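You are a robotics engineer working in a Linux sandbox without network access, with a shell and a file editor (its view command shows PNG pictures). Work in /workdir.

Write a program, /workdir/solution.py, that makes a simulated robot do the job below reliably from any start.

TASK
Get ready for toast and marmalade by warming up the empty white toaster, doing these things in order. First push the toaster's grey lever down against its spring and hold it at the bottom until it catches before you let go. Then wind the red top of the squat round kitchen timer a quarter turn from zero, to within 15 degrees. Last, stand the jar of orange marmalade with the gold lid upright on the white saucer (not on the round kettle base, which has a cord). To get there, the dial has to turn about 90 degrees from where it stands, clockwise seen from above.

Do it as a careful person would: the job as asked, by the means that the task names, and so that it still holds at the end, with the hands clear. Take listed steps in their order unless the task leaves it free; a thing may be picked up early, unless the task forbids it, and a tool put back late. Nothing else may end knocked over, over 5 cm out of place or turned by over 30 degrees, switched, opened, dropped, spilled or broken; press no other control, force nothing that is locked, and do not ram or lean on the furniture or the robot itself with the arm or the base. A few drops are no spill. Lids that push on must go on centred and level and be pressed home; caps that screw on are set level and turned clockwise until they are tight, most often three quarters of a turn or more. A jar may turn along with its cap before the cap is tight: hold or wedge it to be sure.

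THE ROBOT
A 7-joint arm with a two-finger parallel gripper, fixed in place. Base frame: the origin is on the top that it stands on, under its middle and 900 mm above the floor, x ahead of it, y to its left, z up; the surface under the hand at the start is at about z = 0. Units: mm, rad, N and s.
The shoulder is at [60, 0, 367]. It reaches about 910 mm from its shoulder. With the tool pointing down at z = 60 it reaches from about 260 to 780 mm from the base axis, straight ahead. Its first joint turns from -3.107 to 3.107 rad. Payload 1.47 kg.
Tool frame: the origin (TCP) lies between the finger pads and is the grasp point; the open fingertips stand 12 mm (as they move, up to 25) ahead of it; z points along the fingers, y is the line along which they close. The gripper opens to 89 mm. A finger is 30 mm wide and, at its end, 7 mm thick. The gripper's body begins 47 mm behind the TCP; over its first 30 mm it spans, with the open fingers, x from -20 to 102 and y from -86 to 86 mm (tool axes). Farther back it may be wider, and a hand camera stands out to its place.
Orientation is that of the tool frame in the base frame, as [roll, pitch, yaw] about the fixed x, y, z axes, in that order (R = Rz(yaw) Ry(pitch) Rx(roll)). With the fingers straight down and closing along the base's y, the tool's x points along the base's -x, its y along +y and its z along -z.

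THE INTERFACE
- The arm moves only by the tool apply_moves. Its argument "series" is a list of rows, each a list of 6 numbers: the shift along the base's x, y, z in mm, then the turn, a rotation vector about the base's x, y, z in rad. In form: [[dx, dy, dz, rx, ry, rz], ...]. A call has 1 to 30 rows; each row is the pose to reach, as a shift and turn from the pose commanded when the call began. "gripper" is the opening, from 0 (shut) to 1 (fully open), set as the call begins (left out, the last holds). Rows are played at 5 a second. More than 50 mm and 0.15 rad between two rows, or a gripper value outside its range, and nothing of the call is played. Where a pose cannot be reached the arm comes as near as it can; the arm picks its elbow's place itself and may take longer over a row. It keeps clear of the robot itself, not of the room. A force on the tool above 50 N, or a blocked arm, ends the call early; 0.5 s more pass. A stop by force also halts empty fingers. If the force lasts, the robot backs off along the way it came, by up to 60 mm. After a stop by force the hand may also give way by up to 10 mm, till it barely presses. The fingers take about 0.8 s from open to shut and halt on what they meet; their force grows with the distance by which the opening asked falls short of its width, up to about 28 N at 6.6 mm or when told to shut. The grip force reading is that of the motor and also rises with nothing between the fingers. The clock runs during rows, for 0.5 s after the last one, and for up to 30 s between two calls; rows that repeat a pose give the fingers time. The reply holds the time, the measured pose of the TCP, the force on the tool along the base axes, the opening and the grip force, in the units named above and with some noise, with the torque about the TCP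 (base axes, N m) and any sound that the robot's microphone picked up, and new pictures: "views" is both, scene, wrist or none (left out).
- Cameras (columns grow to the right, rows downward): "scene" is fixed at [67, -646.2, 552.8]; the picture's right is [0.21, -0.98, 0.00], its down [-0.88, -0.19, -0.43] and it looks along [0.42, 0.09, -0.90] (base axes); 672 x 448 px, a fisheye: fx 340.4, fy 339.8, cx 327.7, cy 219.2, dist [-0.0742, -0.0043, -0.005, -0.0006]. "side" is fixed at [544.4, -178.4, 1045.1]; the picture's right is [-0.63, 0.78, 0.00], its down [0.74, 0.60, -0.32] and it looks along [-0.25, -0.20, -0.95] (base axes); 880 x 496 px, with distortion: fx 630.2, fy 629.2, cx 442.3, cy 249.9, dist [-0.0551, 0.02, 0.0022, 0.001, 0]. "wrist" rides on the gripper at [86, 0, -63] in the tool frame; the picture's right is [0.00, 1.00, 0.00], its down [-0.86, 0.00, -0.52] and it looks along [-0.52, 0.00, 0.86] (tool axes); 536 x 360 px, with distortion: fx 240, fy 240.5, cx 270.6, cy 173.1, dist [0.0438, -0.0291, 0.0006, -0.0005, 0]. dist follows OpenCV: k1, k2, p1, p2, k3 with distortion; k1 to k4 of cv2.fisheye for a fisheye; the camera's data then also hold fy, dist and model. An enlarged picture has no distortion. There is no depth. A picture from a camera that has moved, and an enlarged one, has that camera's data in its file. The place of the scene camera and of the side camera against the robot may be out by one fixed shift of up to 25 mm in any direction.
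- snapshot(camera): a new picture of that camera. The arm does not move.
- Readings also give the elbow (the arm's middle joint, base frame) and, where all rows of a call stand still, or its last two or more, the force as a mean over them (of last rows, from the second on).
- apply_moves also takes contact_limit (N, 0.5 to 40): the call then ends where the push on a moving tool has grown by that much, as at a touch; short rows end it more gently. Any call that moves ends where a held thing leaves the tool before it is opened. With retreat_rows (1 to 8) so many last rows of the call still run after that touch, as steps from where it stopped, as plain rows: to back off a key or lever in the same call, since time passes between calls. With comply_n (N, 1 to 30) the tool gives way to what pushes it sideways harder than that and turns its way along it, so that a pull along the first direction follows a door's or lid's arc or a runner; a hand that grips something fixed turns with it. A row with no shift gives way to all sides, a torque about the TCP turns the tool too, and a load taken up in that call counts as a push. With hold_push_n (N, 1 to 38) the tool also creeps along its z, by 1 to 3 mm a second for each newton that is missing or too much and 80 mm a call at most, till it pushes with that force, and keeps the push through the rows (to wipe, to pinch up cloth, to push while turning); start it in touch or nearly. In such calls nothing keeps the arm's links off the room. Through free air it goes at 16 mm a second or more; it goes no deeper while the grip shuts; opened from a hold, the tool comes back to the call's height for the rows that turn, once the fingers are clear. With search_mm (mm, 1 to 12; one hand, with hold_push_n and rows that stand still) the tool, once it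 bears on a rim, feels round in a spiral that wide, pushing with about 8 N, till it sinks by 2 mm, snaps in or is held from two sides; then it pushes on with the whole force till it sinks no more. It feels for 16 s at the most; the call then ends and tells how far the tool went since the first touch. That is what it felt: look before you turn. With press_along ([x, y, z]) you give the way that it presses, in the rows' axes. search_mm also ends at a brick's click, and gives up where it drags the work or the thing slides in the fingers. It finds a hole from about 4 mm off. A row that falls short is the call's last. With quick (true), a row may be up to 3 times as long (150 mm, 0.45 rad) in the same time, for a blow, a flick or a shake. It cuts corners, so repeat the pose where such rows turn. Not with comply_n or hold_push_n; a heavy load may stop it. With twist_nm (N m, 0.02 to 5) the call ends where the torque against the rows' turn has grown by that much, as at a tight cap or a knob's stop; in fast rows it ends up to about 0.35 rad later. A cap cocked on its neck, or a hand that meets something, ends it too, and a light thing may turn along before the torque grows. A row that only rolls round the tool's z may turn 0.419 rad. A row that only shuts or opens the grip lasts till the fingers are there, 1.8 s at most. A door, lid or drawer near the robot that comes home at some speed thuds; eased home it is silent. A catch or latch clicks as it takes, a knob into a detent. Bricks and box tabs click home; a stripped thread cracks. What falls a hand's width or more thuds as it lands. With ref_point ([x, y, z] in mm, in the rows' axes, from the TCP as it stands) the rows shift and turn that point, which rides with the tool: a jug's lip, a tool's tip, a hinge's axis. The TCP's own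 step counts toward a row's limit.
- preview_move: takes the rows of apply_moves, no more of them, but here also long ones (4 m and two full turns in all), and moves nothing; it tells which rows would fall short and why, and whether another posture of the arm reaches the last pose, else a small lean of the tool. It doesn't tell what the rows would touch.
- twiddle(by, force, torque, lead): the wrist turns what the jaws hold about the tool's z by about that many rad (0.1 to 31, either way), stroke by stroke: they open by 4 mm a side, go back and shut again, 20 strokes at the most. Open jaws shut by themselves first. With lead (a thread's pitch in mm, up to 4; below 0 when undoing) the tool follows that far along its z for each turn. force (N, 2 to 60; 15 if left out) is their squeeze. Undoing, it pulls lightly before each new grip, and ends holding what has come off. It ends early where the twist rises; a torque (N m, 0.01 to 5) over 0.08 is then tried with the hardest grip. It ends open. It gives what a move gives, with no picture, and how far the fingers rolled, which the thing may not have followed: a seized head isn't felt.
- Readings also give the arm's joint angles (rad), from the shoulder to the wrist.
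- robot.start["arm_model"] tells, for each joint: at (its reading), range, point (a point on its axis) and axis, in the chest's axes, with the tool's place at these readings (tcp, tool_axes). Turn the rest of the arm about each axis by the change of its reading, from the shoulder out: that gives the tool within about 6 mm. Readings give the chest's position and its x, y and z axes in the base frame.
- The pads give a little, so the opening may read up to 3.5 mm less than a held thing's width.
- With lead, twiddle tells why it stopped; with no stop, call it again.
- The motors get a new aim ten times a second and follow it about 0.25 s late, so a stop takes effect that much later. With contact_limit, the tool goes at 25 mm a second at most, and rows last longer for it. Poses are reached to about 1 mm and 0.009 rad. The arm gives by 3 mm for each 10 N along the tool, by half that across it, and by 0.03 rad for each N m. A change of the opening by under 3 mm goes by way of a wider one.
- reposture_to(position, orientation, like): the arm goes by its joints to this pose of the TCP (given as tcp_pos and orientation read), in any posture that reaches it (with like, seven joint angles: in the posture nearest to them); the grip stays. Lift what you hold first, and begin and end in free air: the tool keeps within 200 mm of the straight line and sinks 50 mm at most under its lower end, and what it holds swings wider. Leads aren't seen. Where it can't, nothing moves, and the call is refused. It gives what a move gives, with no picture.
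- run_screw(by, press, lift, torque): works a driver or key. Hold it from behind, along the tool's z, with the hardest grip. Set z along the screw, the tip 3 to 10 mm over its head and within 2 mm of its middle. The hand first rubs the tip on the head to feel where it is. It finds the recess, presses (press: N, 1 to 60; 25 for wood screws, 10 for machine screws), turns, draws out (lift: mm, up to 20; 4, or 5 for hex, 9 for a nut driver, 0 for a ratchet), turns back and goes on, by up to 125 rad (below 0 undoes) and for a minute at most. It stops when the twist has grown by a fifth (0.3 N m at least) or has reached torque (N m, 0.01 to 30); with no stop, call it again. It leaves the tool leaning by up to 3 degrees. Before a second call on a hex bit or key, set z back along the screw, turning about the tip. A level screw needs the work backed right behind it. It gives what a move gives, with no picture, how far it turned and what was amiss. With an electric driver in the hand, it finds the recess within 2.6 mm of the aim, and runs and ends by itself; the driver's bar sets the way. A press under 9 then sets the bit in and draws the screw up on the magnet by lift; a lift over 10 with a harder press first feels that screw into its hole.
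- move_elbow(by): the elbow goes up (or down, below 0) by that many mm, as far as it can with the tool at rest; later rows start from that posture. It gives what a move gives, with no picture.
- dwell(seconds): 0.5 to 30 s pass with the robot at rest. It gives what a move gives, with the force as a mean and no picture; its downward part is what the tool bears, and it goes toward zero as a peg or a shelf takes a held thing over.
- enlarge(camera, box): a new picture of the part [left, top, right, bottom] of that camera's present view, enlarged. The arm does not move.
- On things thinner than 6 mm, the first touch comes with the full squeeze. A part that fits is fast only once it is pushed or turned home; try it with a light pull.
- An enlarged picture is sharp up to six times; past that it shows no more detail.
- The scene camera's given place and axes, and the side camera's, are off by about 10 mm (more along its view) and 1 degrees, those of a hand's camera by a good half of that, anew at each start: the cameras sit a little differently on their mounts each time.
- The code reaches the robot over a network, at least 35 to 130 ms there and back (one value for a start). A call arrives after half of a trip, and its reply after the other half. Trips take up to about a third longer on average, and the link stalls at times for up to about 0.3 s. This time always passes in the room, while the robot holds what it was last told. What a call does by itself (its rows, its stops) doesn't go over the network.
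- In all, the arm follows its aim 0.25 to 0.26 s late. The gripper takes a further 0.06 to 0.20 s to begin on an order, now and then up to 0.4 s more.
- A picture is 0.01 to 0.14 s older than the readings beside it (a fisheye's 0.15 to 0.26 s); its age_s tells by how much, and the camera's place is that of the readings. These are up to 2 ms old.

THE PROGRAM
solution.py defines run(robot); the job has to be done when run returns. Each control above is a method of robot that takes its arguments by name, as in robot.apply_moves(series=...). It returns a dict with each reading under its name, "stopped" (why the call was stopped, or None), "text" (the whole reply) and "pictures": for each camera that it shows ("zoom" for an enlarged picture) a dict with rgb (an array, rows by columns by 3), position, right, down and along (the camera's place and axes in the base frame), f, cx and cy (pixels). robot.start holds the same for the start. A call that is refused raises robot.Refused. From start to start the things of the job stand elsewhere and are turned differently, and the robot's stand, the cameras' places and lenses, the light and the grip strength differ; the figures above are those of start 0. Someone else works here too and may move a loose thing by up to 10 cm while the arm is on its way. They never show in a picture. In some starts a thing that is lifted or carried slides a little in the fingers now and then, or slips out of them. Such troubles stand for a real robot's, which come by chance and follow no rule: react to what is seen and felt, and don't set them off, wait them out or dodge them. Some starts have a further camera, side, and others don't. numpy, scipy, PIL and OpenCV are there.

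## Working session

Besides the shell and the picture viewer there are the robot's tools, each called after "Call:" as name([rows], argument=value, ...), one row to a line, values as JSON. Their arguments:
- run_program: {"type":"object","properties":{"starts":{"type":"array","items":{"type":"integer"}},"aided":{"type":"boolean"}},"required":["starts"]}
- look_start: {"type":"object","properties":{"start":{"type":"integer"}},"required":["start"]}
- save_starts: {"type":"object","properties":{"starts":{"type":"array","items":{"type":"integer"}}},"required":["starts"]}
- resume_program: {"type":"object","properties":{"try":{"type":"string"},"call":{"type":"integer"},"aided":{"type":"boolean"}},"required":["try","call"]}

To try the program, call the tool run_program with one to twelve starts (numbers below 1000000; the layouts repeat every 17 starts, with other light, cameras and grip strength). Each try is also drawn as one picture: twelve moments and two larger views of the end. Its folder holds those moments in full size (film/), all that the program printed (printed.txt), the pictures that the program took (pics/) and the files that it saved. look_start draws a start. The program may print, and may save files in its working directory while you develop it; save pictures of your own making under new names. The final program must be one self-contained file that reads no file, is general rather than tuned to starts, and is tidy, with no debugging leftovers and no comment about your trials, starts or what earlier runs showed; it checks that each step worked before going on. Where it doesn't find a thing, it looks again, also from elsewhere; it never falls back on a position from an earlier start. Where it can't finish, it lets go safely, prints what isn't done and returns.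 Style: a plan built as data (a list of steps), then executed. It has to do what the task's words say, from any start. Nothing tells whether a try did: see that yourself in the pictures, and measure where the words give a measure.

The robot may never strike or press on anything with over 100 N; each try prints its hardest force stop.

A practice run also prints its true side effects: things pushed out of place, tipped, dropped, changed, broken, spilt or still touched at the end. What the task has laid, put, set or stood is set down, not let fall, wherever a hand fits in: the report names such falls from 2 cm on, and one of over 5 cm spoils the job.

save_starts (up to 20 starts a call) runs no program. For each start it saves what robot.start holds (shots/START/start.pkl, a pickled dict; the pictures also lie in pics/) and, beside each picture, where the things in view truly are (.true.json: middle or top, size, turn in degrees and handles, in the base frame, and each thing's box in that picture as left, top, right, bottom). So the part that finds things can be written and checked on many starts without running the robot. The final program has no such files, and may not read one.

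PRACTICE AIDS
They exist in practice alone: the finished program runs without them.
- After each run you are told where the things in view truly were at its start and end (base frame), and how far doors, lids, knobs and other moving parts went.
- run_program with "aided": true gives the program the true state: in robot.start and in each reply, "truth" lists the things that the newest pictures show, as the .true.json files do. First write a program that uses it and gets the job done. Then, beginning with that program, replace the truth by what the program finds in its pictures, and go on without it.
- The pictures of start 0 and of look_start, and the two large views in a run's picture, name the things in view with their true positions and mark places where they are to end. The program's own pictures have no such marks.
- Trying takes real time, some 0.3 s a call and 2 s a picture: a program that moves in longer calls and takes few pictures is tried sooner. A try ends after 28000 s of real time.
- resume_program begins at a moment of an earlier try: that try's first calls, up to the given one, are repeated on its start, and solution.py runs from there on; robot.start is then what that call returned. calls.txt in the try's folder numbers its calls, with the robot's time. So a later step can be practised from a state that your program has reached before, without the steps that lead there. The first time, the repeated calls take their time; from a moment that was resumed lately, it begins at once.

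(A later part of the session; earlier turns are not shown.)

```bash
cd /workdir && cut -c1-200 runs/008_start1/printed.txt | sed -n '1,200p'
```

```text
  1   6.3 cpu 2.6 repos  [329, -348, 400]  F [0.4, -0.3, 0.3] w 88.8 [-1.0, -0.5, 0.1, 2.5, 0.1, 0.6, -0.1]  
  3   9.2 cpu 0.9 repos  [418, -377, 389]  F [-0.6, -0.4, -0.5] w 88.8 [-1.4, -0.2, 0.4, 2.6, -0.5, -0.4, 0.4]  
  5  13.1 cpu 0.8 repos  [285, -366, 360]  F [0.9, -0.5, 0.4] w 88.8 [-1.0, -0.2, -0.1, 2.2, 0.2, 1.1, -1.5]  
  7  18.1 cpu 0.8 repos  [304, -317, 360]  F [-0.4, 0.1, 0.7] w 88.8 [-0.8, -0.3, 0.0, 2.3, -0.2, 1.1, 1.5]  
  9  21.5 cpu 0.9 repos  [646, -357, 377]  F [-0.4, -1.2, -0.5] w 88.8 [-0.5, 0.3, -0.1, 2.1, -0.0, -0.3, 0.1]  
      see toaster [789.4, -448.1, 15.2] [4.7, 3.2]
 11  22.8 cpu 0.0 repos  [474, -537, 206]  F [0.6, -1.6, -1.2] w 88.8 [-0.9, 0.7, -0.0, 2.1, -0.0, -0.7, 0.0]  
      see saucer [577.7, -671.1, 0.0] [4.7, 0.9]
 13  25.0 cpu 0.0 repos  [302, -459, 349]  F [-0.1, 0.7, 0.7] w 88.8 [-1.1, -0.2, -0.0, 2.4, -0.0, 0.4, 0.0]  
      see jar [323.0, -500.8, 0.0] [6.0, -0.8]
      mount [ 4.7  2.7 -3.6] [-0.06  0.04  0.21] {'saucer': [578.0, -671.0, 0.0], 'timer': [272.0, -312.0, 0.0], 'jar': [323.0, -501.0, 0.0], 'kettle base': [545.0, -429.0, 0.0], 'bottle': [416.0, -10
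Done: find the toaster, the timer, the jar and the saucer.
 15  29.0 cpu 0.9 repos  [273, -312, 194]  F [0.4, 1.5, 0.3] w 88.8 [-0.9, -0.1, -0.1, 2.6, -0.0, 0.7, -2.3]  
      see jar [314.1, -496.7, 0.0] [-2.9, 3.3]
      see timer [267.6, -318.6, 0.0] [-2.4, -1.6]
 17  30.5 cpu 0.0 apply4 gripper=1.0 [267, -319, 176] err 1.1 F [0.1, -0.4, 0.1] w 88.8 [-0.9, -0.0, -0.1, 2.6, -0.0, 0.6, -2.4]  
      see jar [314.5, -497.2, 0.0] [-2.5, 2.8]
      see timer [267.5, -318.9, 0.0] [-2.5, -1.9]
      see timer [267.5, -318.8, 0.0] [-2.5, -1.8]
      see timer [267.7, -319.1, 0.0] [-2.3, -2.1]
 21  32.6 cpu 0.0 apply6  [267, -319, 176] err 0.2 F [-0.5, -0.2, -0.6] w 88.8 [-0.9, -0.0, -0.1, 2.6, -0.0, 0.6, -0.8]  
      see timer [268.2, -317.7, 0.0] [-1.8, -0.7]
      see timer [267.9, -317.9, 0.0] [-2.1, -0.9]
 24  34.6 cpu 0.0 apply6  [267, -320, 176] err 0.2 F [-0.2, -0.1, -0.3] w 88.8 [-0.9, -0.0, -0.1, 2.6, -0.0, 0.6, 0.8]  
      see timer [269.1, -318.0, 0.0] [-0.9, -1.0]
      see timer [268.9, -317.6, 0.0] [-1.1, -0.6]
 27  36.6 cpu 0.0 apply6  [268, -320, 176] err 0.7 F [-0.4, -0.2, -0.6] w 88.8 [-0.9, -0.0, -0.1, 2.6, -0.0, 0.6, 2.3]  
      see timer [268.7, -319.2, 0.0] [-1.3, -2.2]
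      see timer [268.9, -319.1, 0.0] [-1.1, -2.1]
      index_azimuth (205.6092494136847, 0.3)
      mount [ 5.   2.7 -3.7] [-0.05  0.03  0.23] {'saucer': [578.0, -671.0, 0.0], 'timer': [269.0, -319.0, 0.0], 'jar': [314.0, -497.0, 0.0], 'kettle base': [545.0, -429.0, 0.0], 'bottle': [416.0, -10
Done: learn the timer's scale at zero.
 30  41.0 cpu 1.4 repos  [654, -365, 377]  F [-0.8, -0.6, -0.3] w 88.8 [-0.5, 0.4, -0.0, 2.0, -0.0, -0.3, 0.0]  
      see toaster [783.3, -450.9, 15.0] [-1.3, 0.5]
 32  42.8 cpu 0.0 apply1 gripper=0.0 [654, -364, 377] err 0.5 F [0.1, -0.1, -0.1] w 0.1 [-0.5, 0.4, -0.0, 2.0, -0.0, -0.3, 0.0]  
 33  45.1 cpu 0.0 repos  [583, -504, 261]  F [-0.2, -0.3, 0.3] w 0.1 [-1.0, 0.8, 0.1, 1.2, 0.7, 1.0, 0.0]  
 35  46.8 cpu 0.0 apply5  [627, -493, 180] err 1.3 F [0.8, 0.6, 0.4] w 0.1 [-0.9, 1.0, 0.1, 1.1, 0.7, 0.8, -0.0]  
 36  50.6 cpu 0.0 apply16 contact=14.0 [627, -494, 110] err 7.1 F [-5.6, 4.1, 10.6] w 0.1 [-0.9, 1.1, 0.2, 1.1, 0.8, 0.8, -0.1]  
      true: toaster lever 58.0
 37  52.2 cpu 0.0 dwell seconds=1.0 [627, -494, 110]  F [-4.8, 3.8, 10.9] w 0.1 [-0.9, 1.1, 0.2, 1.1, 0.8, 0.8, -0.1]  
 38  54.2 cpu 0.0 apply7  [582, -503, 254] err 7.8 F [1.1, -0.3, 0.6] w 0.1 [-1.0, 0.8, 0.1, 1.2, 0.7, 0.9, -0.0]  
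      slit_showing 1.0
Done: push the toaster's lever down until it catches.
 40  56.5 cpu 0.0 repos  [269, -319, 195]  F [0.4, 0.3, -0.4] w 0.1 [-0.9, -0.1, -0.1, 2.5, -0.0, 0.7, 0.5]  
      see jar MISSED 
      see timer [268.5, -317.9, 0.0] [-1.5, -0.9]
 42  58.2 cpu 0.0 apply5 gripper=1.0 [268, -318, 94] err 0.6 F [1.0, -0.2, -0.4] w 88.9 [-0.9, 0.2, -0.1, 2.6, 0.0, 0.3, 0.5]  
      see jar MISSED 
      see timer [268.6, -317.4, 0.0] [-1.4, -0.4]
 44  60.3 cpu 0.0 apply7 contact=6.0 [269, -317, 60] err 0.7 F [0.0, -0.5, -0.1] w 88.9 [-0.9, 0.4, -0.0, 2.6, 0.1, 0.2, 0.5]  
 45  62.2 cpu 0.0 apply1 gripper=0.0 [269, -317, 60] err 0.4 F [-0.3, 0.2, 0.3] w 61.7 [-0.9, 0.4, -0.0, 2.6, 0.1, 0.2, 0.5]  
 46  65.0 cpu 0.0 apply11  [270, -318, 60] err 5.2 F [-1.0, 0.9, 11.9] w 61.7 [-0.6, 0.4, -0.3, 2.5, 0.5, 0.3, 1.8]  
      true: dial 90.9
 47  66.6 cpu 0.0 apply1 gripper=1.0 [270, -318, 60] err 0.4 F [-0.5, 0.2, 0.1] w 89.0 [-0.6, 0.4, -0.3, 2.5, 0.5, 0.3, 1.8]  
 48  68.2 cpu 0.0 apply5  [268, -317, 169] err 6.0 F [-0.7, 0.6, 0.4] w 89.0 [-0.4, -0.0, -0.6, 2.6, -0.0, 0.6, 2.2]  
      see timer [269.2, -319.8, 0.0] [-0.8, -1.8]
      see timer [269.5, -319.6, 0.0] [-0.5, -1.6]
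      index_azimuth (203.65506480890915, 0.34)
      scale_agreement (91, 0.97, 0.71)
Done: wind the timer a quarter turn.
      best_swing 0.0
 51  71.6 cpu 0.0 repos  [300, -469, 194]  F [-0.5, 0.4, -0.4] w 89.0 [-1.1, 0.4, -0.0, 2.6, -0.0, -0.7, 0.0]  
      see timer MISSED 
      see saucer [568.6, -670.7, 0.0] [-4.4, 1.3]
      see jar [316.6, -500.3, 0.0] [-0.4, -0.3]
 53  73.1 cpu 0.0 apply4 gripper=1.0 [302, -472, 147] err 0.6 F [0.6, 0.0, -0.1] w 89.0 [-1.1, 0.6, -0.0, 2.5, -0.0, -0.8, 0.0]  
      see timer MISSED 
      see saucer [568.0, -671.1, 0.0] [-5.0, 0.9]
      see jar [316.4, -500.1, 0.0] [-0.6, -0.1]
 55  75.0 cpu 0.0 apply6  [314, -494, 73] err 1.3 F [0.4, 0.3, 0.5] w 89.0 [-1.1, 0.9, -0.0, 2.3, -0.0, -0.9, 0.0]  
 56  76.7 cpu 0.0 apply1 gripper=0.0 [314, -494, 73] err 0.2 F [-0.2, 0.6, 1.4] w 71.4 [-1.1, 0.9, -0.0, 2.3, -0.0, -0.9, 0.0]  
      find_held_jar [316.3, -500.4, -0.8]
      see saucer MISSED 
      best_swing 0.0
 58  79.5 cpu 0.1 apply10  [459, -593, 113] err 1.2 F [0.4, -0.3, -2.0] w 63.3 [-1.0, 0.9, -0.0, 1.8, -0.0, -0.5, 0.0]  
      true: orange marmalade jar [317.0, -500.0, 52.0] -> [449.0, -579.0, 75.0] yaw 52.0 90.0 tilt 3
      find_held_jar [450.6, -580.7, 20.0]
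      see saucer [571.0, -671.6, 0.0] [-2.0, 0.4]
Trying to stand the jar on the saucer: the jar has slid in the fingers
 60  81.7 cpu 0.0 apply6 contact=3.0 [460, -594, 91] err 4.2 F [0.4, 0.1, -0.1] w 63.3 [-1.0, 1.0, -0.0, 1.7, -0.0, -0.5, 0.0] stopped in row 6: the force on the tool changed by as much as was asked; 
      true: orange marmalade jar [449.0, -579.0, 75.0] -> [450.0, -579.0, 53.0] yaw 90.0 90.0 tilt 3
      find_held_jar [451.6, -581.3, -1.7]
      see saucer [570.8, -671.6, 0.0] [-2.2, 0.4]
 62  83.4 cpu 0.0 apply1 gripper=1.0 [460, -593, 91] err 0.8 F [-0.1, 0.2, 0.0] w 88.4 [-1.0, 1.0, -0.0, 1.7, -0.0, -0.5, 0.0]  
 63  85.0 cpu 0.0 apply5  [439, -561, 200] err 0.8 F [-0.5, -0.9, -0.7] w 88.4 [-1.0, 0.6, -0.0, 2.0, -0.0, -0.4, 0.0]  
      best_swing 0.0
 64  85.8 cpu 0.0 repos  [434, -555, 195]  F [-0.7, 0.6, -0.6] w 88.4 [-1.0, 0.6, -0.0, 2.1, -0.0, -0.4, 0.0]  
      see timer MISSED 
      see saucer [571.5, -671.8, 0.0] [-1.5, 0.2]
      see jar [447.0, -578.1, 0.0] [-1.0, -0.1]
 66  87.3 cpu 0.0 apply4 gripper=1.0 [428, -552, 146] err 1.6 F [0.0, 0.3, 0.6] w 88.4 [-1.0, 0.8, -0.0, 2.1, -0.0, -0.5, 0.0]  
      see timer MISSED 
      see saucer [571.0, -671.4, 0.0] [-2.0, 0.6]
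      see jar [446.8, -578.0, 0.0] [-1.2, 0.0]
 68  89.3 cpu 0.0 apply6  [444, -572, 72] err 0.8 F [0.4, -0.2, -0.4] w 88.4 [-1.0, 1.0, -0.0, 1.8, -0.0, -0.6, 0.0]  
 69  91.0 cpu 0.0 apply1 gripper=0.0 [444, -572, 72] err 0.4 F [0.2, 0.2, 0.0] w 71.3 [-1.0, 1.0, -0.0, 1.8, -0.0, -0.6, 0.0]  
      find_held_jar [446.9, -578.5, -1.2]
      see saucer [570.8, -671.3, 0.0] [-2.2, 0.7]
      best_swing 0.0
 71  92.5 cpu 0.1 apply4  [443, -571, 114] err 1.6 F [-0.1, -0.4, -1.7] w 71.3 [-1.0, 0.9, -0.0, 1.9, -0.0, -0.5, 0.0]  
      true: orange marmalade jar [448.0, -578.0, 52.0] -> [447.0, -577.0, 93.0] yaw 89.0 89.0 tilt 0
      find_held_jar [445.6, -577.2, 40.1]
      see saucer [571.0, -671.5, 0.0] [-2.0, 0.5]
 73  94.7 cpu 0.0 apply7  [568, -666, 114] err 0.9 F [-0.1, 0.3, -2.5] w 71.3 [-0.9, 1.3, 0.0, 1.0, -0.0, -0.1, 0.0]  
      true: orange marmalade jar [447.0, -577.0, 93.0] -> [573.0, -671.0, 93.0] yaw 89.0 92.0 tilt 1
 74  97.2 cpu 0.0 apply10 contact=3.0 [569, -666, 78] err 10.2 F [0.3, 0.6, -0.1] w 71.3 [-0.9, 1.4, 0.0, 0.9, -0.0, -0.1, 0.0] stopped in row 10: the force on the tool changed by as much as was asked
      true: orange marmalade jar [573.0, -671.0, 93.0] -> [573.0, -672.0, 57.0] yaw 92.0 92.0 tilt 1
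      find_held_jar [571.5, -671.6, 4.4]
      see saucer MISSED 
 76  98.5 cpu 0.0 apply1 gripper=1.0 [569, -666, 78] err 0.0 F [0.0, -0.1, 0.0] w 88.6 [-0.9, 1.4, 0.0, 0.9, -0.0, -0.1, 0.0]  
 77 100.2 cpu 0.0 apply6  [543, -633, 201] err 1.1 F [-0.2, 0.2, 0.5] w 88.6 [-0.9, 0.9, 0.0, 1.5, -0.0, -0.1, 0.0]  pop
      true: toaster lever -0.0
      see saucer MISSED 
      find_held_jar [572.4, -671.8, 2.4]
Done: stand the jar on the saucer.
```

```bash
cd /workdir && cut -c1-260 runs/008_start12/printed.txt | sed -n '/Done: learn/,$p' | head -90
```

```text
Done: learn the timer's scale at zero.
 30  41.4 cpu 1.0 repos  [649, -372, 376]  F [-0.3, 0.1, 0.4] w 89.0 [-0.6, 0.4, -0.0, 2.0, -0.0, -0.3, 0.0]  
      see toaster [785.0, -447.7, 15.0] [0.4, 3.6]
 32  43.1 cpu 0.0 apply1 gripper=0.0 [649, -372, 376] err 0.2 F [0.2, 0.0, 0.0] w 0.3 [-0.6, 0.4, -0.0, 2.0, -0.0, -0.3, 0.0]  
 33  45.7 cpu 0.0 repos  [585, -502, 261]  F [-0.4, 0.5, -0.8] w 0.3 [-1.0, 0.8, 0.1, 1.2, 0.7, 0.9, -0.0]  
 35  47.4 cpu 0.0 apply5  [629, -489, 179] err 0.8 F [-0.2, 0.1, 0.6] w 0.3 [-0.9, 1.0, 0.1, 1.1, 0.7, 0.8, -0.0]  
 36  51.2 cpu 0.0 apply16 contact=14.0 [628, -491, 110] err 7.0 F [-3.7, 3.3, 9.8] w 0.3 [-0.9, 1.1, 0.1, 1.1, 0.8, 0.8, -0.1]  
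      true: toaster lever 58.0
 37  52.8 cpu 0.0 dwell seconds=1.0 [628, -491, 110]  F [-4.4, 3.8, 10.4] w 0.3 [-0.9, 1.1, 0.1, 1.1, 0.8, 0.8, -0.1]  
 38  54.8 cpu 0.0 apply7  [584, -502, 254] err 7.1 F [-0.2, -1.1, -0.1] w 0.3 [-1.0, 0.8, 0.1, 1.3, 0.7, 0.9, -0.0]  
      slit_showing 1.0
Done: push the toaster's lever down until it catches.
 40  56.8 cpu 0.0 repos  [274, -432, 196]  F [0.9, 0.0, 0.1] w 0.3 [-0.7, 0.2, -0.4, 2.2, 0.1, 0.8, 0.4]  
      see jar MISSED 
      see timer [273.5, -432.0, 0.0] [-1.5, 1.0]
 42  58.5 cpu 0.0 apply5 gripper=1.0 [274, -433, 93] err 1.2 F [-0.5, 0.4, 0.5] w 88.5 [-0.8, 0.5, -0.3, 2.2, 0.3, 0.5, 0.3]  
      see jar MISSED 
      see timer [274.0, -431.0, 0.0] [-1.0, 2.0]
 44  60.7 cpu 0.0 apply7 contact=6.0 [274, -431, 60] err 0.5 F [-1.0, -0.4, 0.3] w 88.5 [-0.8, 0.6, -0.2, 2.2, 0.3, 0.4, 0.3]  
 45  62.4 cpu 0.0 apply1 gripper=0.0 [274, -431, 60] err 0.4 F [0.0, -0.1, 0.2] w 61.9 [-0.8, 0.6, -0.2, 2.2, 0.3, 0.4, 0.3]  
 46  65.2 cpu 0.0 apply11  [274, -433, 60] err 5.7 F [-1.1, -0.3, 8.7] w 61.9 [-0.5, 0.7, -0.6, 2.1, 0.7, 0.5, 1.6]  
      true: dial 90.0
 47  67.2 cpu 0.0 apply1 gripper=1.0 [274, -433, 60] err 0.3 F [-0.1, 0.2, 0.3] w 88.8 [-0.5, 0.7, -0.6, 2.1, 0.7, 0.5, 1.6]  
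 48  68.8 cpu 0.0 apply5  [273, -431, 169] err 6.5 F [0.2, -0.7, -0.5] w 88.8 [-0.3, 0.4, -0.8, 2.2, 0.4, 0.7, 1.8]  
 49  69.9 cpu 0.0 apply2  [273, -431, 169] err 0.1 F [-0.2, -0.4, 0.5] w 88.8 [-0.3, 0.4, -0.8, 2.2, 0.4, 0.7, 1.8]  
      see timer [272.3, -433.1, 0.0] [0.3, -0.1]
      see timer [272.5, -432.9, 0.0] [0.5, 0.1]
      index_azimuth (204.23804998113522, 0.54)
      scale_agreement (90, 0.87, 0.79)
Done: wind the timer a quarter turn.
      best_swing 0.0
 52  73.0 cpu 0.0 repos  [371, -547, 195]  F [-0.7, -0.2, -0.1] w 88.8 [-1.0, 0.6, -0.0, 2.2, 0.0, -0.5, 0.0]  
      see timer MISSED 
      see saucer [571.1, -669.3, 0.0] [-1.9, 2.7]
      see jar [387.5, -578.8, 0.0] [-0.5, 2.2]
 54  74.6 cpu 0.0 apply4 gripper=1.0 [371, -550, 147] err 1.1 F [0.7, 0.4, -0.3] w 88.8 [-1.1, 0.7, -0.0, 2.2, -0.0, -0.6, 0.0]  
      see timer MISSED 
      see saucer [571.2, -669.3, 0.0] [-1.8, 2.7]
      see jar [387.7, -578.9, 0.0] [-0.3, 2.1]
 56  76.6 cpu 0.0 apply6  [384, -573, 72] err 0.5 F [-0.3, -0.9, -0.7] w 88.8 [-1.1, 1.0, -0.0, 2.0, -0.0, -0.7, 0.0]  
 57  78.3 cpu 0.0 apply1 gripper=0.0 [384, -573, 72] err 0.1 F [-0.3, 0.2, 0.1] w 71.7 [-1.1, 1.0, -0.0, 2.0, -0.0, -0.7, 0.0]  
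      find_held_jar [388.0, -578.7, -1.0]
      see saucer [570.1, -669.1, 0.0] [-2.9, 2.9]
      best_swing 0.0
 59  81.0 cpu 0.1 apply7  [452, -607, 112] err 0.7 F [0.0, 0.4, -2.3] w 60.8 [-1.0, 1.0, 0.0, 1.7, -0.0, -0.4, 0.0]  
      true: orange marmalade jar [389.0, -581.0, 52.0] -> [445.0, -599.0, 55.0] yaw 36.0 67.0 tilt 2
      find_held_jar None
Trying to stand the jar on the saucer: the jar is not in the hand
 61  82.5 cpu 0.0 apply10 contact=3.0 [452, -607, 109] err 42.2 F [-0.6, -0.8, -0.1] w 60.8 [-1.0, 1.0, 0.0, 1.7, -0.0, -0.4, 0.0] stopped in row 3: the force on the tool changed by as much as was asked; the commanded pose now lies on the row's line, as far al
      find_held_jar None
While setting the jar down: the jar is not in the hand
 63  83.8 cpu 0.0 apply1 gripper=1.0 [451, -607, 109] err 1.1 F [-0.1, -0.3, -0.1] w 88.7 [-1.0, 1.0, 0.0, 1.7, -0.0, -0.4, 0.0]  
 64  85.4 cpu 0.0 apply5  [435, -580, 200] err 1.0 F [-0.2, 0.1, 0.3] w 88.7 [-1.0, 0.7, 0.0, 2.0, -0.0, -0.4, 0.0]  
      best_swing 0.0
 65  86.2 cpu 0.0 repos  [439, -585, 195]  F [1.1, -0.5, 0.2] w 88.7 [-1.0, 0.7, 0.0, 2.0, -0.0, -0.4, 0.0]  
      see timer MISSED 
      see saucer [572.2, -670.3, 0.0] [-0.8, 1.7]
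      see jar [443.0, -598.5, 0.0] [-1.0, 0.5]
 67  87.9 cpu 0.0 apply4 gripper=1.0 [426, -572, 146] err 1.0 F [0.2, -0.3, 0.7] w 88.7 [-1.0, 0.8, -0.0, 2.0, -0.0, -0.5, 0.0]  
      see timer MISSED 
      see saucer [571.6, -669.9, 0.0] [-1.4, 2.1]
      see jar [442.5, -598.2, 0.0] [-1.5, 0.8]
 69  89.8 cpu 0.0 apply6  [439, -592, 72] err 0.8 F [-0.8, 0.9, 0.2] w 88.7 [-1.0, 1.0, -0.0, 1.8, -0.0, -0.5, 0.0]  
 70  91.6 cpu 0.0 apply1 gripper=0.0 [439, -592, 72] err 0.2 F [0.1, -0.0, 0.0] w 71.5 [-1.0, 1.0, -0.0, 1.8, -0.0, -0.5, 0.0]  
      find_held_jar [442.9, -598.2, -1.3]
      see saucer [571.2, -669.6, 0.0] [-1.8, 2.4]
      best_swing 0.0
 72  93.2 cpu 0.1 apply4  [438, -592, 114] err 1.1 F [-0.1, 0.1, -2.3] w 71.5 [-1.0, 0.9, -0.0, 1.8, -0.0, -0.5, 0.0]  
      true: orange marmalade jar [444.0, -599.0, 52.0] -> [443.0, -600.0, 93.0] yaw 67.0 67.0 tilt 0
      find_held_jar [442.3, -598.9, 40.2]
      see saucer [571.3, -669.6, 0.0] [-1.7, 2.4]
 74  95.3 cpu 0.0 apply7  [567, -664, 113] err 0.6 F [0.6, 0.0, -1.6] w 71.5 [-0.9, 1.3, -0.0, 1.0, -0.0, -0.1, 0.0]  
      true: orange marmalade jar [443.0, -600.0, 93.0] -> [573.0, -671.0, 93.0] yaw 67.0 71.0 tilt 0
 75  98.0 cpu 0.0 apply10 contact=3.0 [567, -663, 77] err 10.0 F [0.1, -0.6, -1.4] w 71.5 [-0.9, 1.4, -0.0, 0.9, -0.0, -0.1, 0.0] stopped in row 10: the force on the tool changed by as much as was asked; the commanded pose now lies on the row's line, as far al
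      true: orange marmalade jar [573.0, -671.0, 93.0] -> [572.0, -670.0, 57.0] yaw 71.0 71.0 tilt 0
      find_held_jar [571.4, -669.0, 4.2]
      see saucer MISSED 
 77  99.1 cpu 0.0 apply1 gripper=1.0 [567, -663, 78] err 0.2 F [-0.0, -0.2, 0.1] w 88.8 [-0.9, 1.4, -0.0, 0.9, -0.0, -0.1, 0.0]  
 78 100.9 cpu 0.0 apply6  [542, -629, 200] err 0.5 F [-0.5, 1.1, 0.6] w 88.8 [-0.9, 0.9, -0.0, 1.5, -0.0, -0.1, 0.0]  pop
      true: toaster lever -0.0
      see saucer MISSED 
      find_held_jar [571.7, -668.9, 3.5]
Done: stand the jar on the saucer.
```

```bash
cd /workdir && ls runs/008_start12/pics | tr '\n' ' '; cat runs/008_start12/calls.txt | sed -n '55,66p' | cut -c1-250; cat dev/mont.py
```

```text
000_scene.json 000_scene.png 000_side.json 000_side.png 000_wrist.json 000_wrist.png 003_wrist.json 003_wrist.png 005_wrist.json 005_wrist.png 008_wrist.json 008_wrist.png 011_wrist.json 011_wrist.png 013_wrist.json 013_wrist.png 016_wrist.json 016_wrist.png 018_wrist.json 018_wrist.png 021_wrist.json 021_wrist.png 023_wrist.json 023_wrist.png 024_wrist.json 024_wrist.png 025_zoom.json 025_zoom.png 027_wrist.json 027_wrist.png 028_zoom.json 028_zoom.png 031_wrist.json 031_wrist.png 032_zoom.json 032_zoom.png 034_wrist.json 034_wrist.png 035_zoom.json 035_zoom.png 038_wrist.json 038_wrist.png 041_wrist.json 041_wrist.png 048_wrist.json 048_wrist.png 050_wrist.json 050_wrist.png 053_wrist.json 053_wrist.png 061_wrist.json 061_wrist.png 062_zoom.json 062_zoom.png 065_wrist.json 065_wrist.png 067_wrist.json 067_wrist.png 071_wrist.json 071_wrist.png 073_wrist.json 073_wrist.png 075_wrist.json 075_wrist.png 080_wrist.json 080_wrist.png 082_wrist.json 082_wrist.png 086_wrist.json 086_wrist.png 088_wrist.json 088_wrist.png 092_wrist.json 092_wrist.png 096_wrist.json 096_wrist.png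 55 74.7 s snapshot
56 76.6 s apply_moves
57 78.3 s apply_moves
58 78.4 s snapshot
59 81.0 s apply_moves
60 81.2 s snapshot
61 82.5 s apply_moves
62 82.5 s snapshot
63 83.8 s apply_moves
64 85.4 s apply_moves
65 86.2 s reposture_to
66 86.3 s snapshot
import sys, cv2, numpy as np
def mont(files,cols,out,scale=1.0,labels=None):
    ims=[cv2.imread(f) if isinstance(f,str) else f for f in files]
    ims=[cv2.resize(i,None,fx=scale,fy=scale,interpolation=cv2.INTER_AREA if scale<1 else cv2.INTER_CUBIC) for i in ims]
    h=max(i.shape[0] for i in ims); w=max(i.shape[1] for i in ims)
    rows=(len(ims)+cols-1)//cols
    M=np.zeros((rows*h,cols*w,3),np.uint8)
    for k,i in enumerate(ims):
        r,c=divmod(k,cols); M[r*h:r*h+i.shape[0],c*w:c*w+i.shape[1]]=i
        l=labels[k] if labels else (files[k][-30:] if isinstance(files[k],str) else str(k))
        cv2.putText(M,l,(c*w+3,r*h+14),0,0.45,(0,255,255),1)
    cv2.imwrite(out,M)
if __name__=='__main__':
    mont(sys.argv[4:],int(sys.argv[2]),sys.argv[1],float(sys.argv[3]))
```

View /workdir/runs/008_start12/film.png

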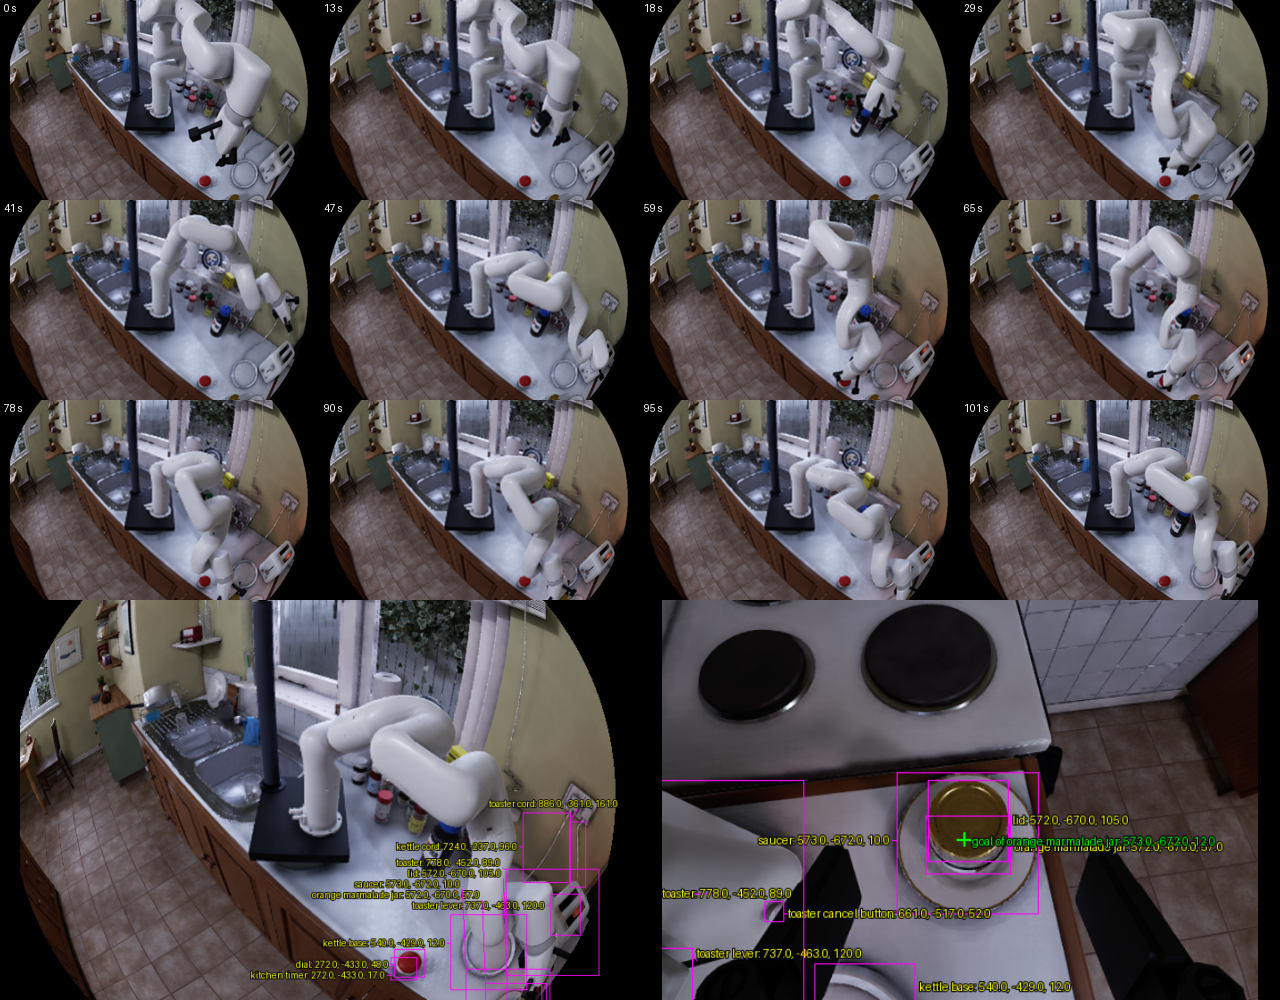

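```bash
cd /workdir && python3 dev/mont.py dev/m.png 3 0.9 runs/008_start12/pics/067_wrist.png runs/008_start12/pics/071_wrist.png runs/008_start12/pics/073_wrist.png runs/008_start12/pics/075_wrist.png runs/008_start12/pics/086_wrist.png runs/008_start12/pics/088_wrist.png runs/008_start12/pics/092_wrist.png runs/008_start12/pics/096_wrist.png runs/008_start12/pics/080_wrist.png; cat runs/008_start12/pics/073_wrist.json; ls runs/008_start12
```

```text
{"position": [455.4, -612.4, 218.2], "right": [-0.8367, -0.5477, -0.0014], "down": [-0.5185, 0.7928, -0.3203], "along": [0.1764, -0.2673, -0.9473], "f": 240.0, "cx": 270.6, "cy": 173.1, "fy": 240.5, "dist": [0.0438, -0.0291, 0.0006, -0.0005, 0], "model": "radial", "age_s": 0.127}calls.txt
film
film.png
pics
printed.txt
solution.py
```

View /workdir/dev/m.png

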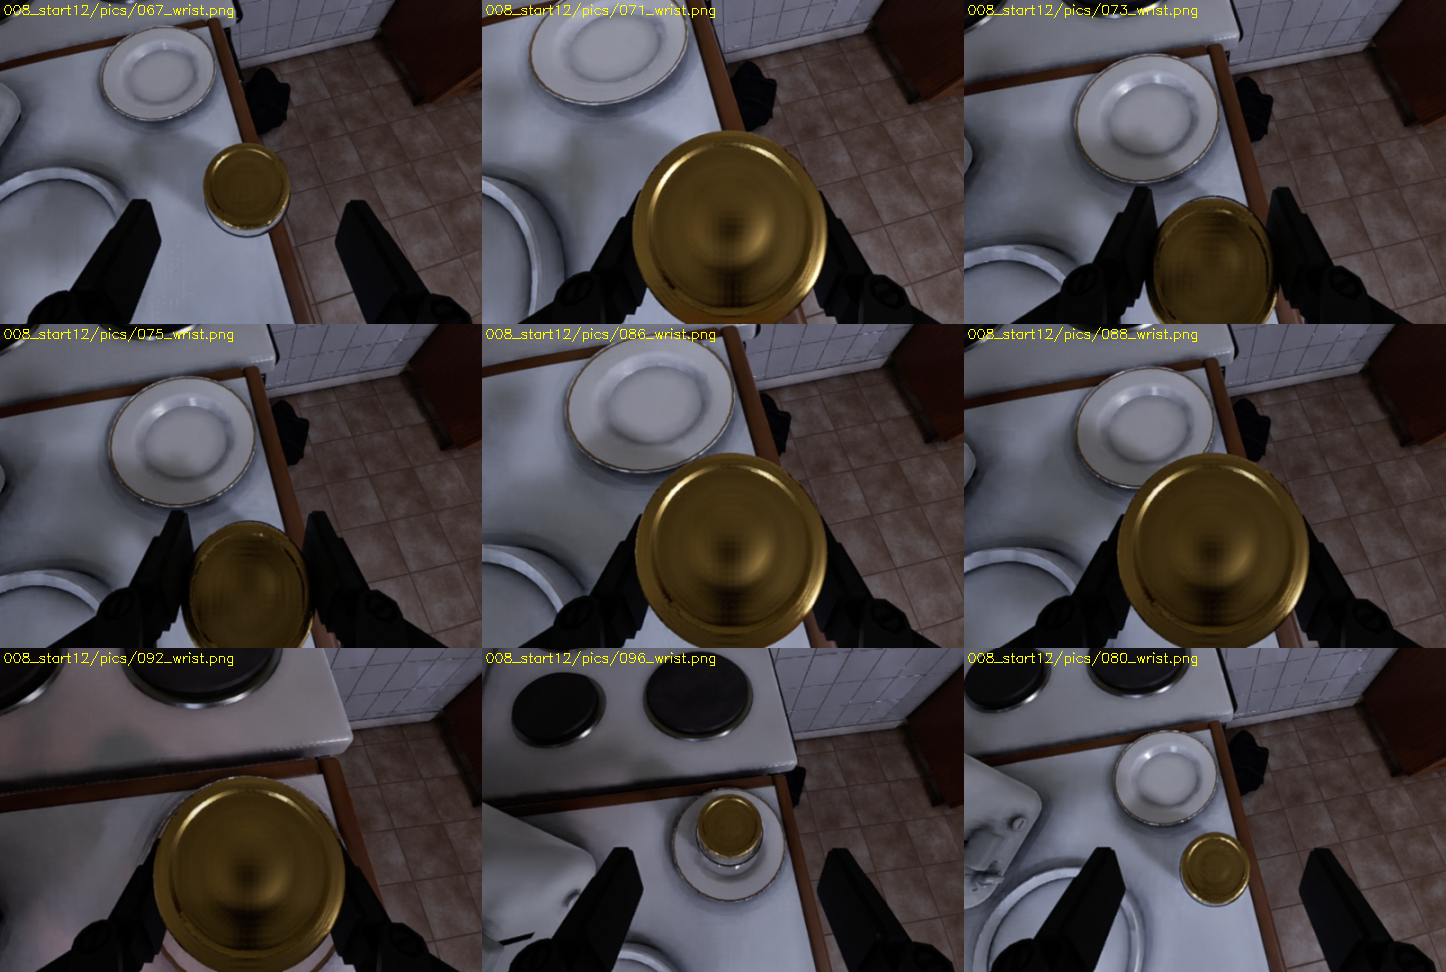

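```bash
cd /workdir
cat > dev/exp_time.py <<'E'
import numpy as np
def run(robot):
    st = dict(t=0.0, p=np.array(robot.start['tcp_pos']))
    def go(tag, series, **k):
        o = robot.apply_moves(series=series, **k)
        p = np.array(o['tcp_pos'])
        print(tag, 'dt %.2f' % (o['time_s'] - st['t']), 'err', np.round(p - st['p'] - series[-1][:3], 1).tolist(), 'w', o['width'])
        st['t'], st['p'] = o['time_s'], p
    Z = [0.0] * 6
    dz = lambda z: [0, 0, z, 0, 0, 0]
    go('still', [Z])
    go('shut1', [Z], gripper=0.0)
    go('open1', [Z], gripper=1.0)
    go('shut+row', [Z, dz(5)], gripper=0.0)
    go('open+row', [Z, dz(-5)], gripper=1.0)
    go('shut2still', [Z, Z], gripper=0.0)
    go('open moving', [dz(2), dz(4)], gripper=1.0)
    go('shut+3', [Z, Z, Z, dz(-4)], gripper=0.0)
    go('open1', [Z], gripper=1.0)
    for tag, paces in (('e3', [1, 1, .55, .2, 0]), ('e2', [1, 1, .55, .2]), ('e1', [1, 1, .4]), ('e0', [1, 1, 1]), ('r', [1, 1, 1, 0])):
        for s in (-1, 1):
            go(tag, [dz(s * 100 * c) for c in np.cumsum(paces) / sum(paces)])
            go('  then', [Z])
E
cp dev/exp_time.py solution.py
```

```text
(no output)
```

Call:
run_program(starts=[0], aided=true)

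```text
start 0: the program ran to its end; ended at 35 s after 29 calls; force stops 0; side effects: none; picture: runs/009_start0/film.png
truly, at the start (base frame, mm): toaster lever middle [666.0, -393.0, 120.0], slid to -0.0 (shut 0.0, open 58.0); dial middle [279.0, -235.0, 48.0], turned to 0.0 degrees (shut 0.0, open 355.0); orange marmalade jar middle [283.0, -456.0, 52.0], turned -156.0 degrees; saucer middle [561.0, -588.0, 10.0], turned 45.0 degrees; lid middle [283.0, -455.0, 100.0], turned -156.0 degrees; drink bottle cap middle [349.0, -26.0, 195.0], turned -93.0 degrees; kitchen timer middle [279.0, -235.0, 17.0], turned 43.0 degrees
truly, at the end (base frame, mm): toaster lever middle [666.0, -393.0, 120.0], slid to -0.0 (shut 0.0, open 58.0); dial middle [279.0, -235.0, 48.0], turned to 0.0 degrees (shut 0.0, open 355.0); orange marmalade jar middle [283.0, -456.0, 52.0], turned -156.0 degrees; saucer middle [561.0, -588.0, 10.0], turned 45.0 degrees; lid middle [283.0, -455.0, 100.0], turned -156.0 degrees; drink bottle cap middle [349.0, -26.0, 195.0], turned -93.0 degrees; kitchen timer middle [279.0, -235.0, 17.0], turned 43.0 degrees
truly, parts that move: toaster lever slides from 0 (shut) to 58 (open) mm: -0 at the start, -0 to -0 on the way, -0 at the end; dial turns from 0 (shut) to 355 (open) degrees: 0 at the start, 0 to 0 on the way, 0 at the end; browning dial turns from 0 (shut) to 270 (open) degrees: 0 at the start, 0 to 0 on the way, 0 at the end; toaster cancel button slides from 0 (shut) to 4 (open) mm: -0 at the start, -0 to -0 on the way, -0 at the end
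still dt 0.80 err [0.0, 0.0, 0.0] w 88.8
shut1 dt 1.50 err [0.0, 0.0, -0.1] w 0.0
open1 dt 1.70 err [0.0, 0.0, -0.1] w 88.6
shut+row dt 1.80 err [-0.1, 0.3, 0.0] w 0.0
open+row dt 2.00 err [0.0, -0.4, -0.3] w 89.1
shut2still dt 1.70 err [-0.1, 0.1, 0.3] w 0.0
open moving dt 1.10 err [0.1, 0.1, 0.2] w 72.0
shut+3 dt 2.10 err [0.0, 0.2, 0.1] w 0.0
open1 dt 1.60 err [0.0, 0.0, -0.1] w 88.8
e3 dt 1.50 err [0.2, 0.2, 0.2] w 88.8
  then dt 0.80 err [0.0, -0.1, 0.2] w 88.8
e3 dt 1.50 err [-0.1, -0.6, -0.6] w 88.8
  then dt 0.80 err [0.0, 0.0, -0.2] w 88.8
e2 dt 1.30 err [0.1, -0.2, 0.6] w 88.8
  then dt 0.70 err [0.2, -0.2, 0.3] w 88.8
e2 dt 1.40 err [-0.3, 1.0, -0.3] w 88.8
  then dt 0.70 err [0.0, -0.2, 0.0] w 88.8
e1 dt 1.20 err [0.1, -0.6, 0.1] w 88.8
  then dt 0.70 err [-0.3, 0.4, -0.3] w 88.8
e1 dt 1.20 err [0.0, 0.1, 0.0] w 88.8
  then dt 0.70 err [0.1, 0.0, -0.1] w 88.8
e0 dt 1.20 err [-1.1, 0.2, 0.2] w 88.8
  then dt 0.70 err [-0.2, 0.0, 0.2] w 88.8
e0 dt 1.10 err [0.8, -0.8, -1.1] w 88.8
  then dt 0.80 err [0.0, -0.2, -0.2] w 88.8
r dt 1.30 err [-0.1, 0.5, 0.1] w 88.8
  then dt 0.80 err [0.1, 0.0, 0.2] w 88.8
r dt 1.30 err [0.4, -0.1, -0.8] w 88.8
  then dt 0.80 err [0.0, -0.1, 0.1] w 88.8
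```

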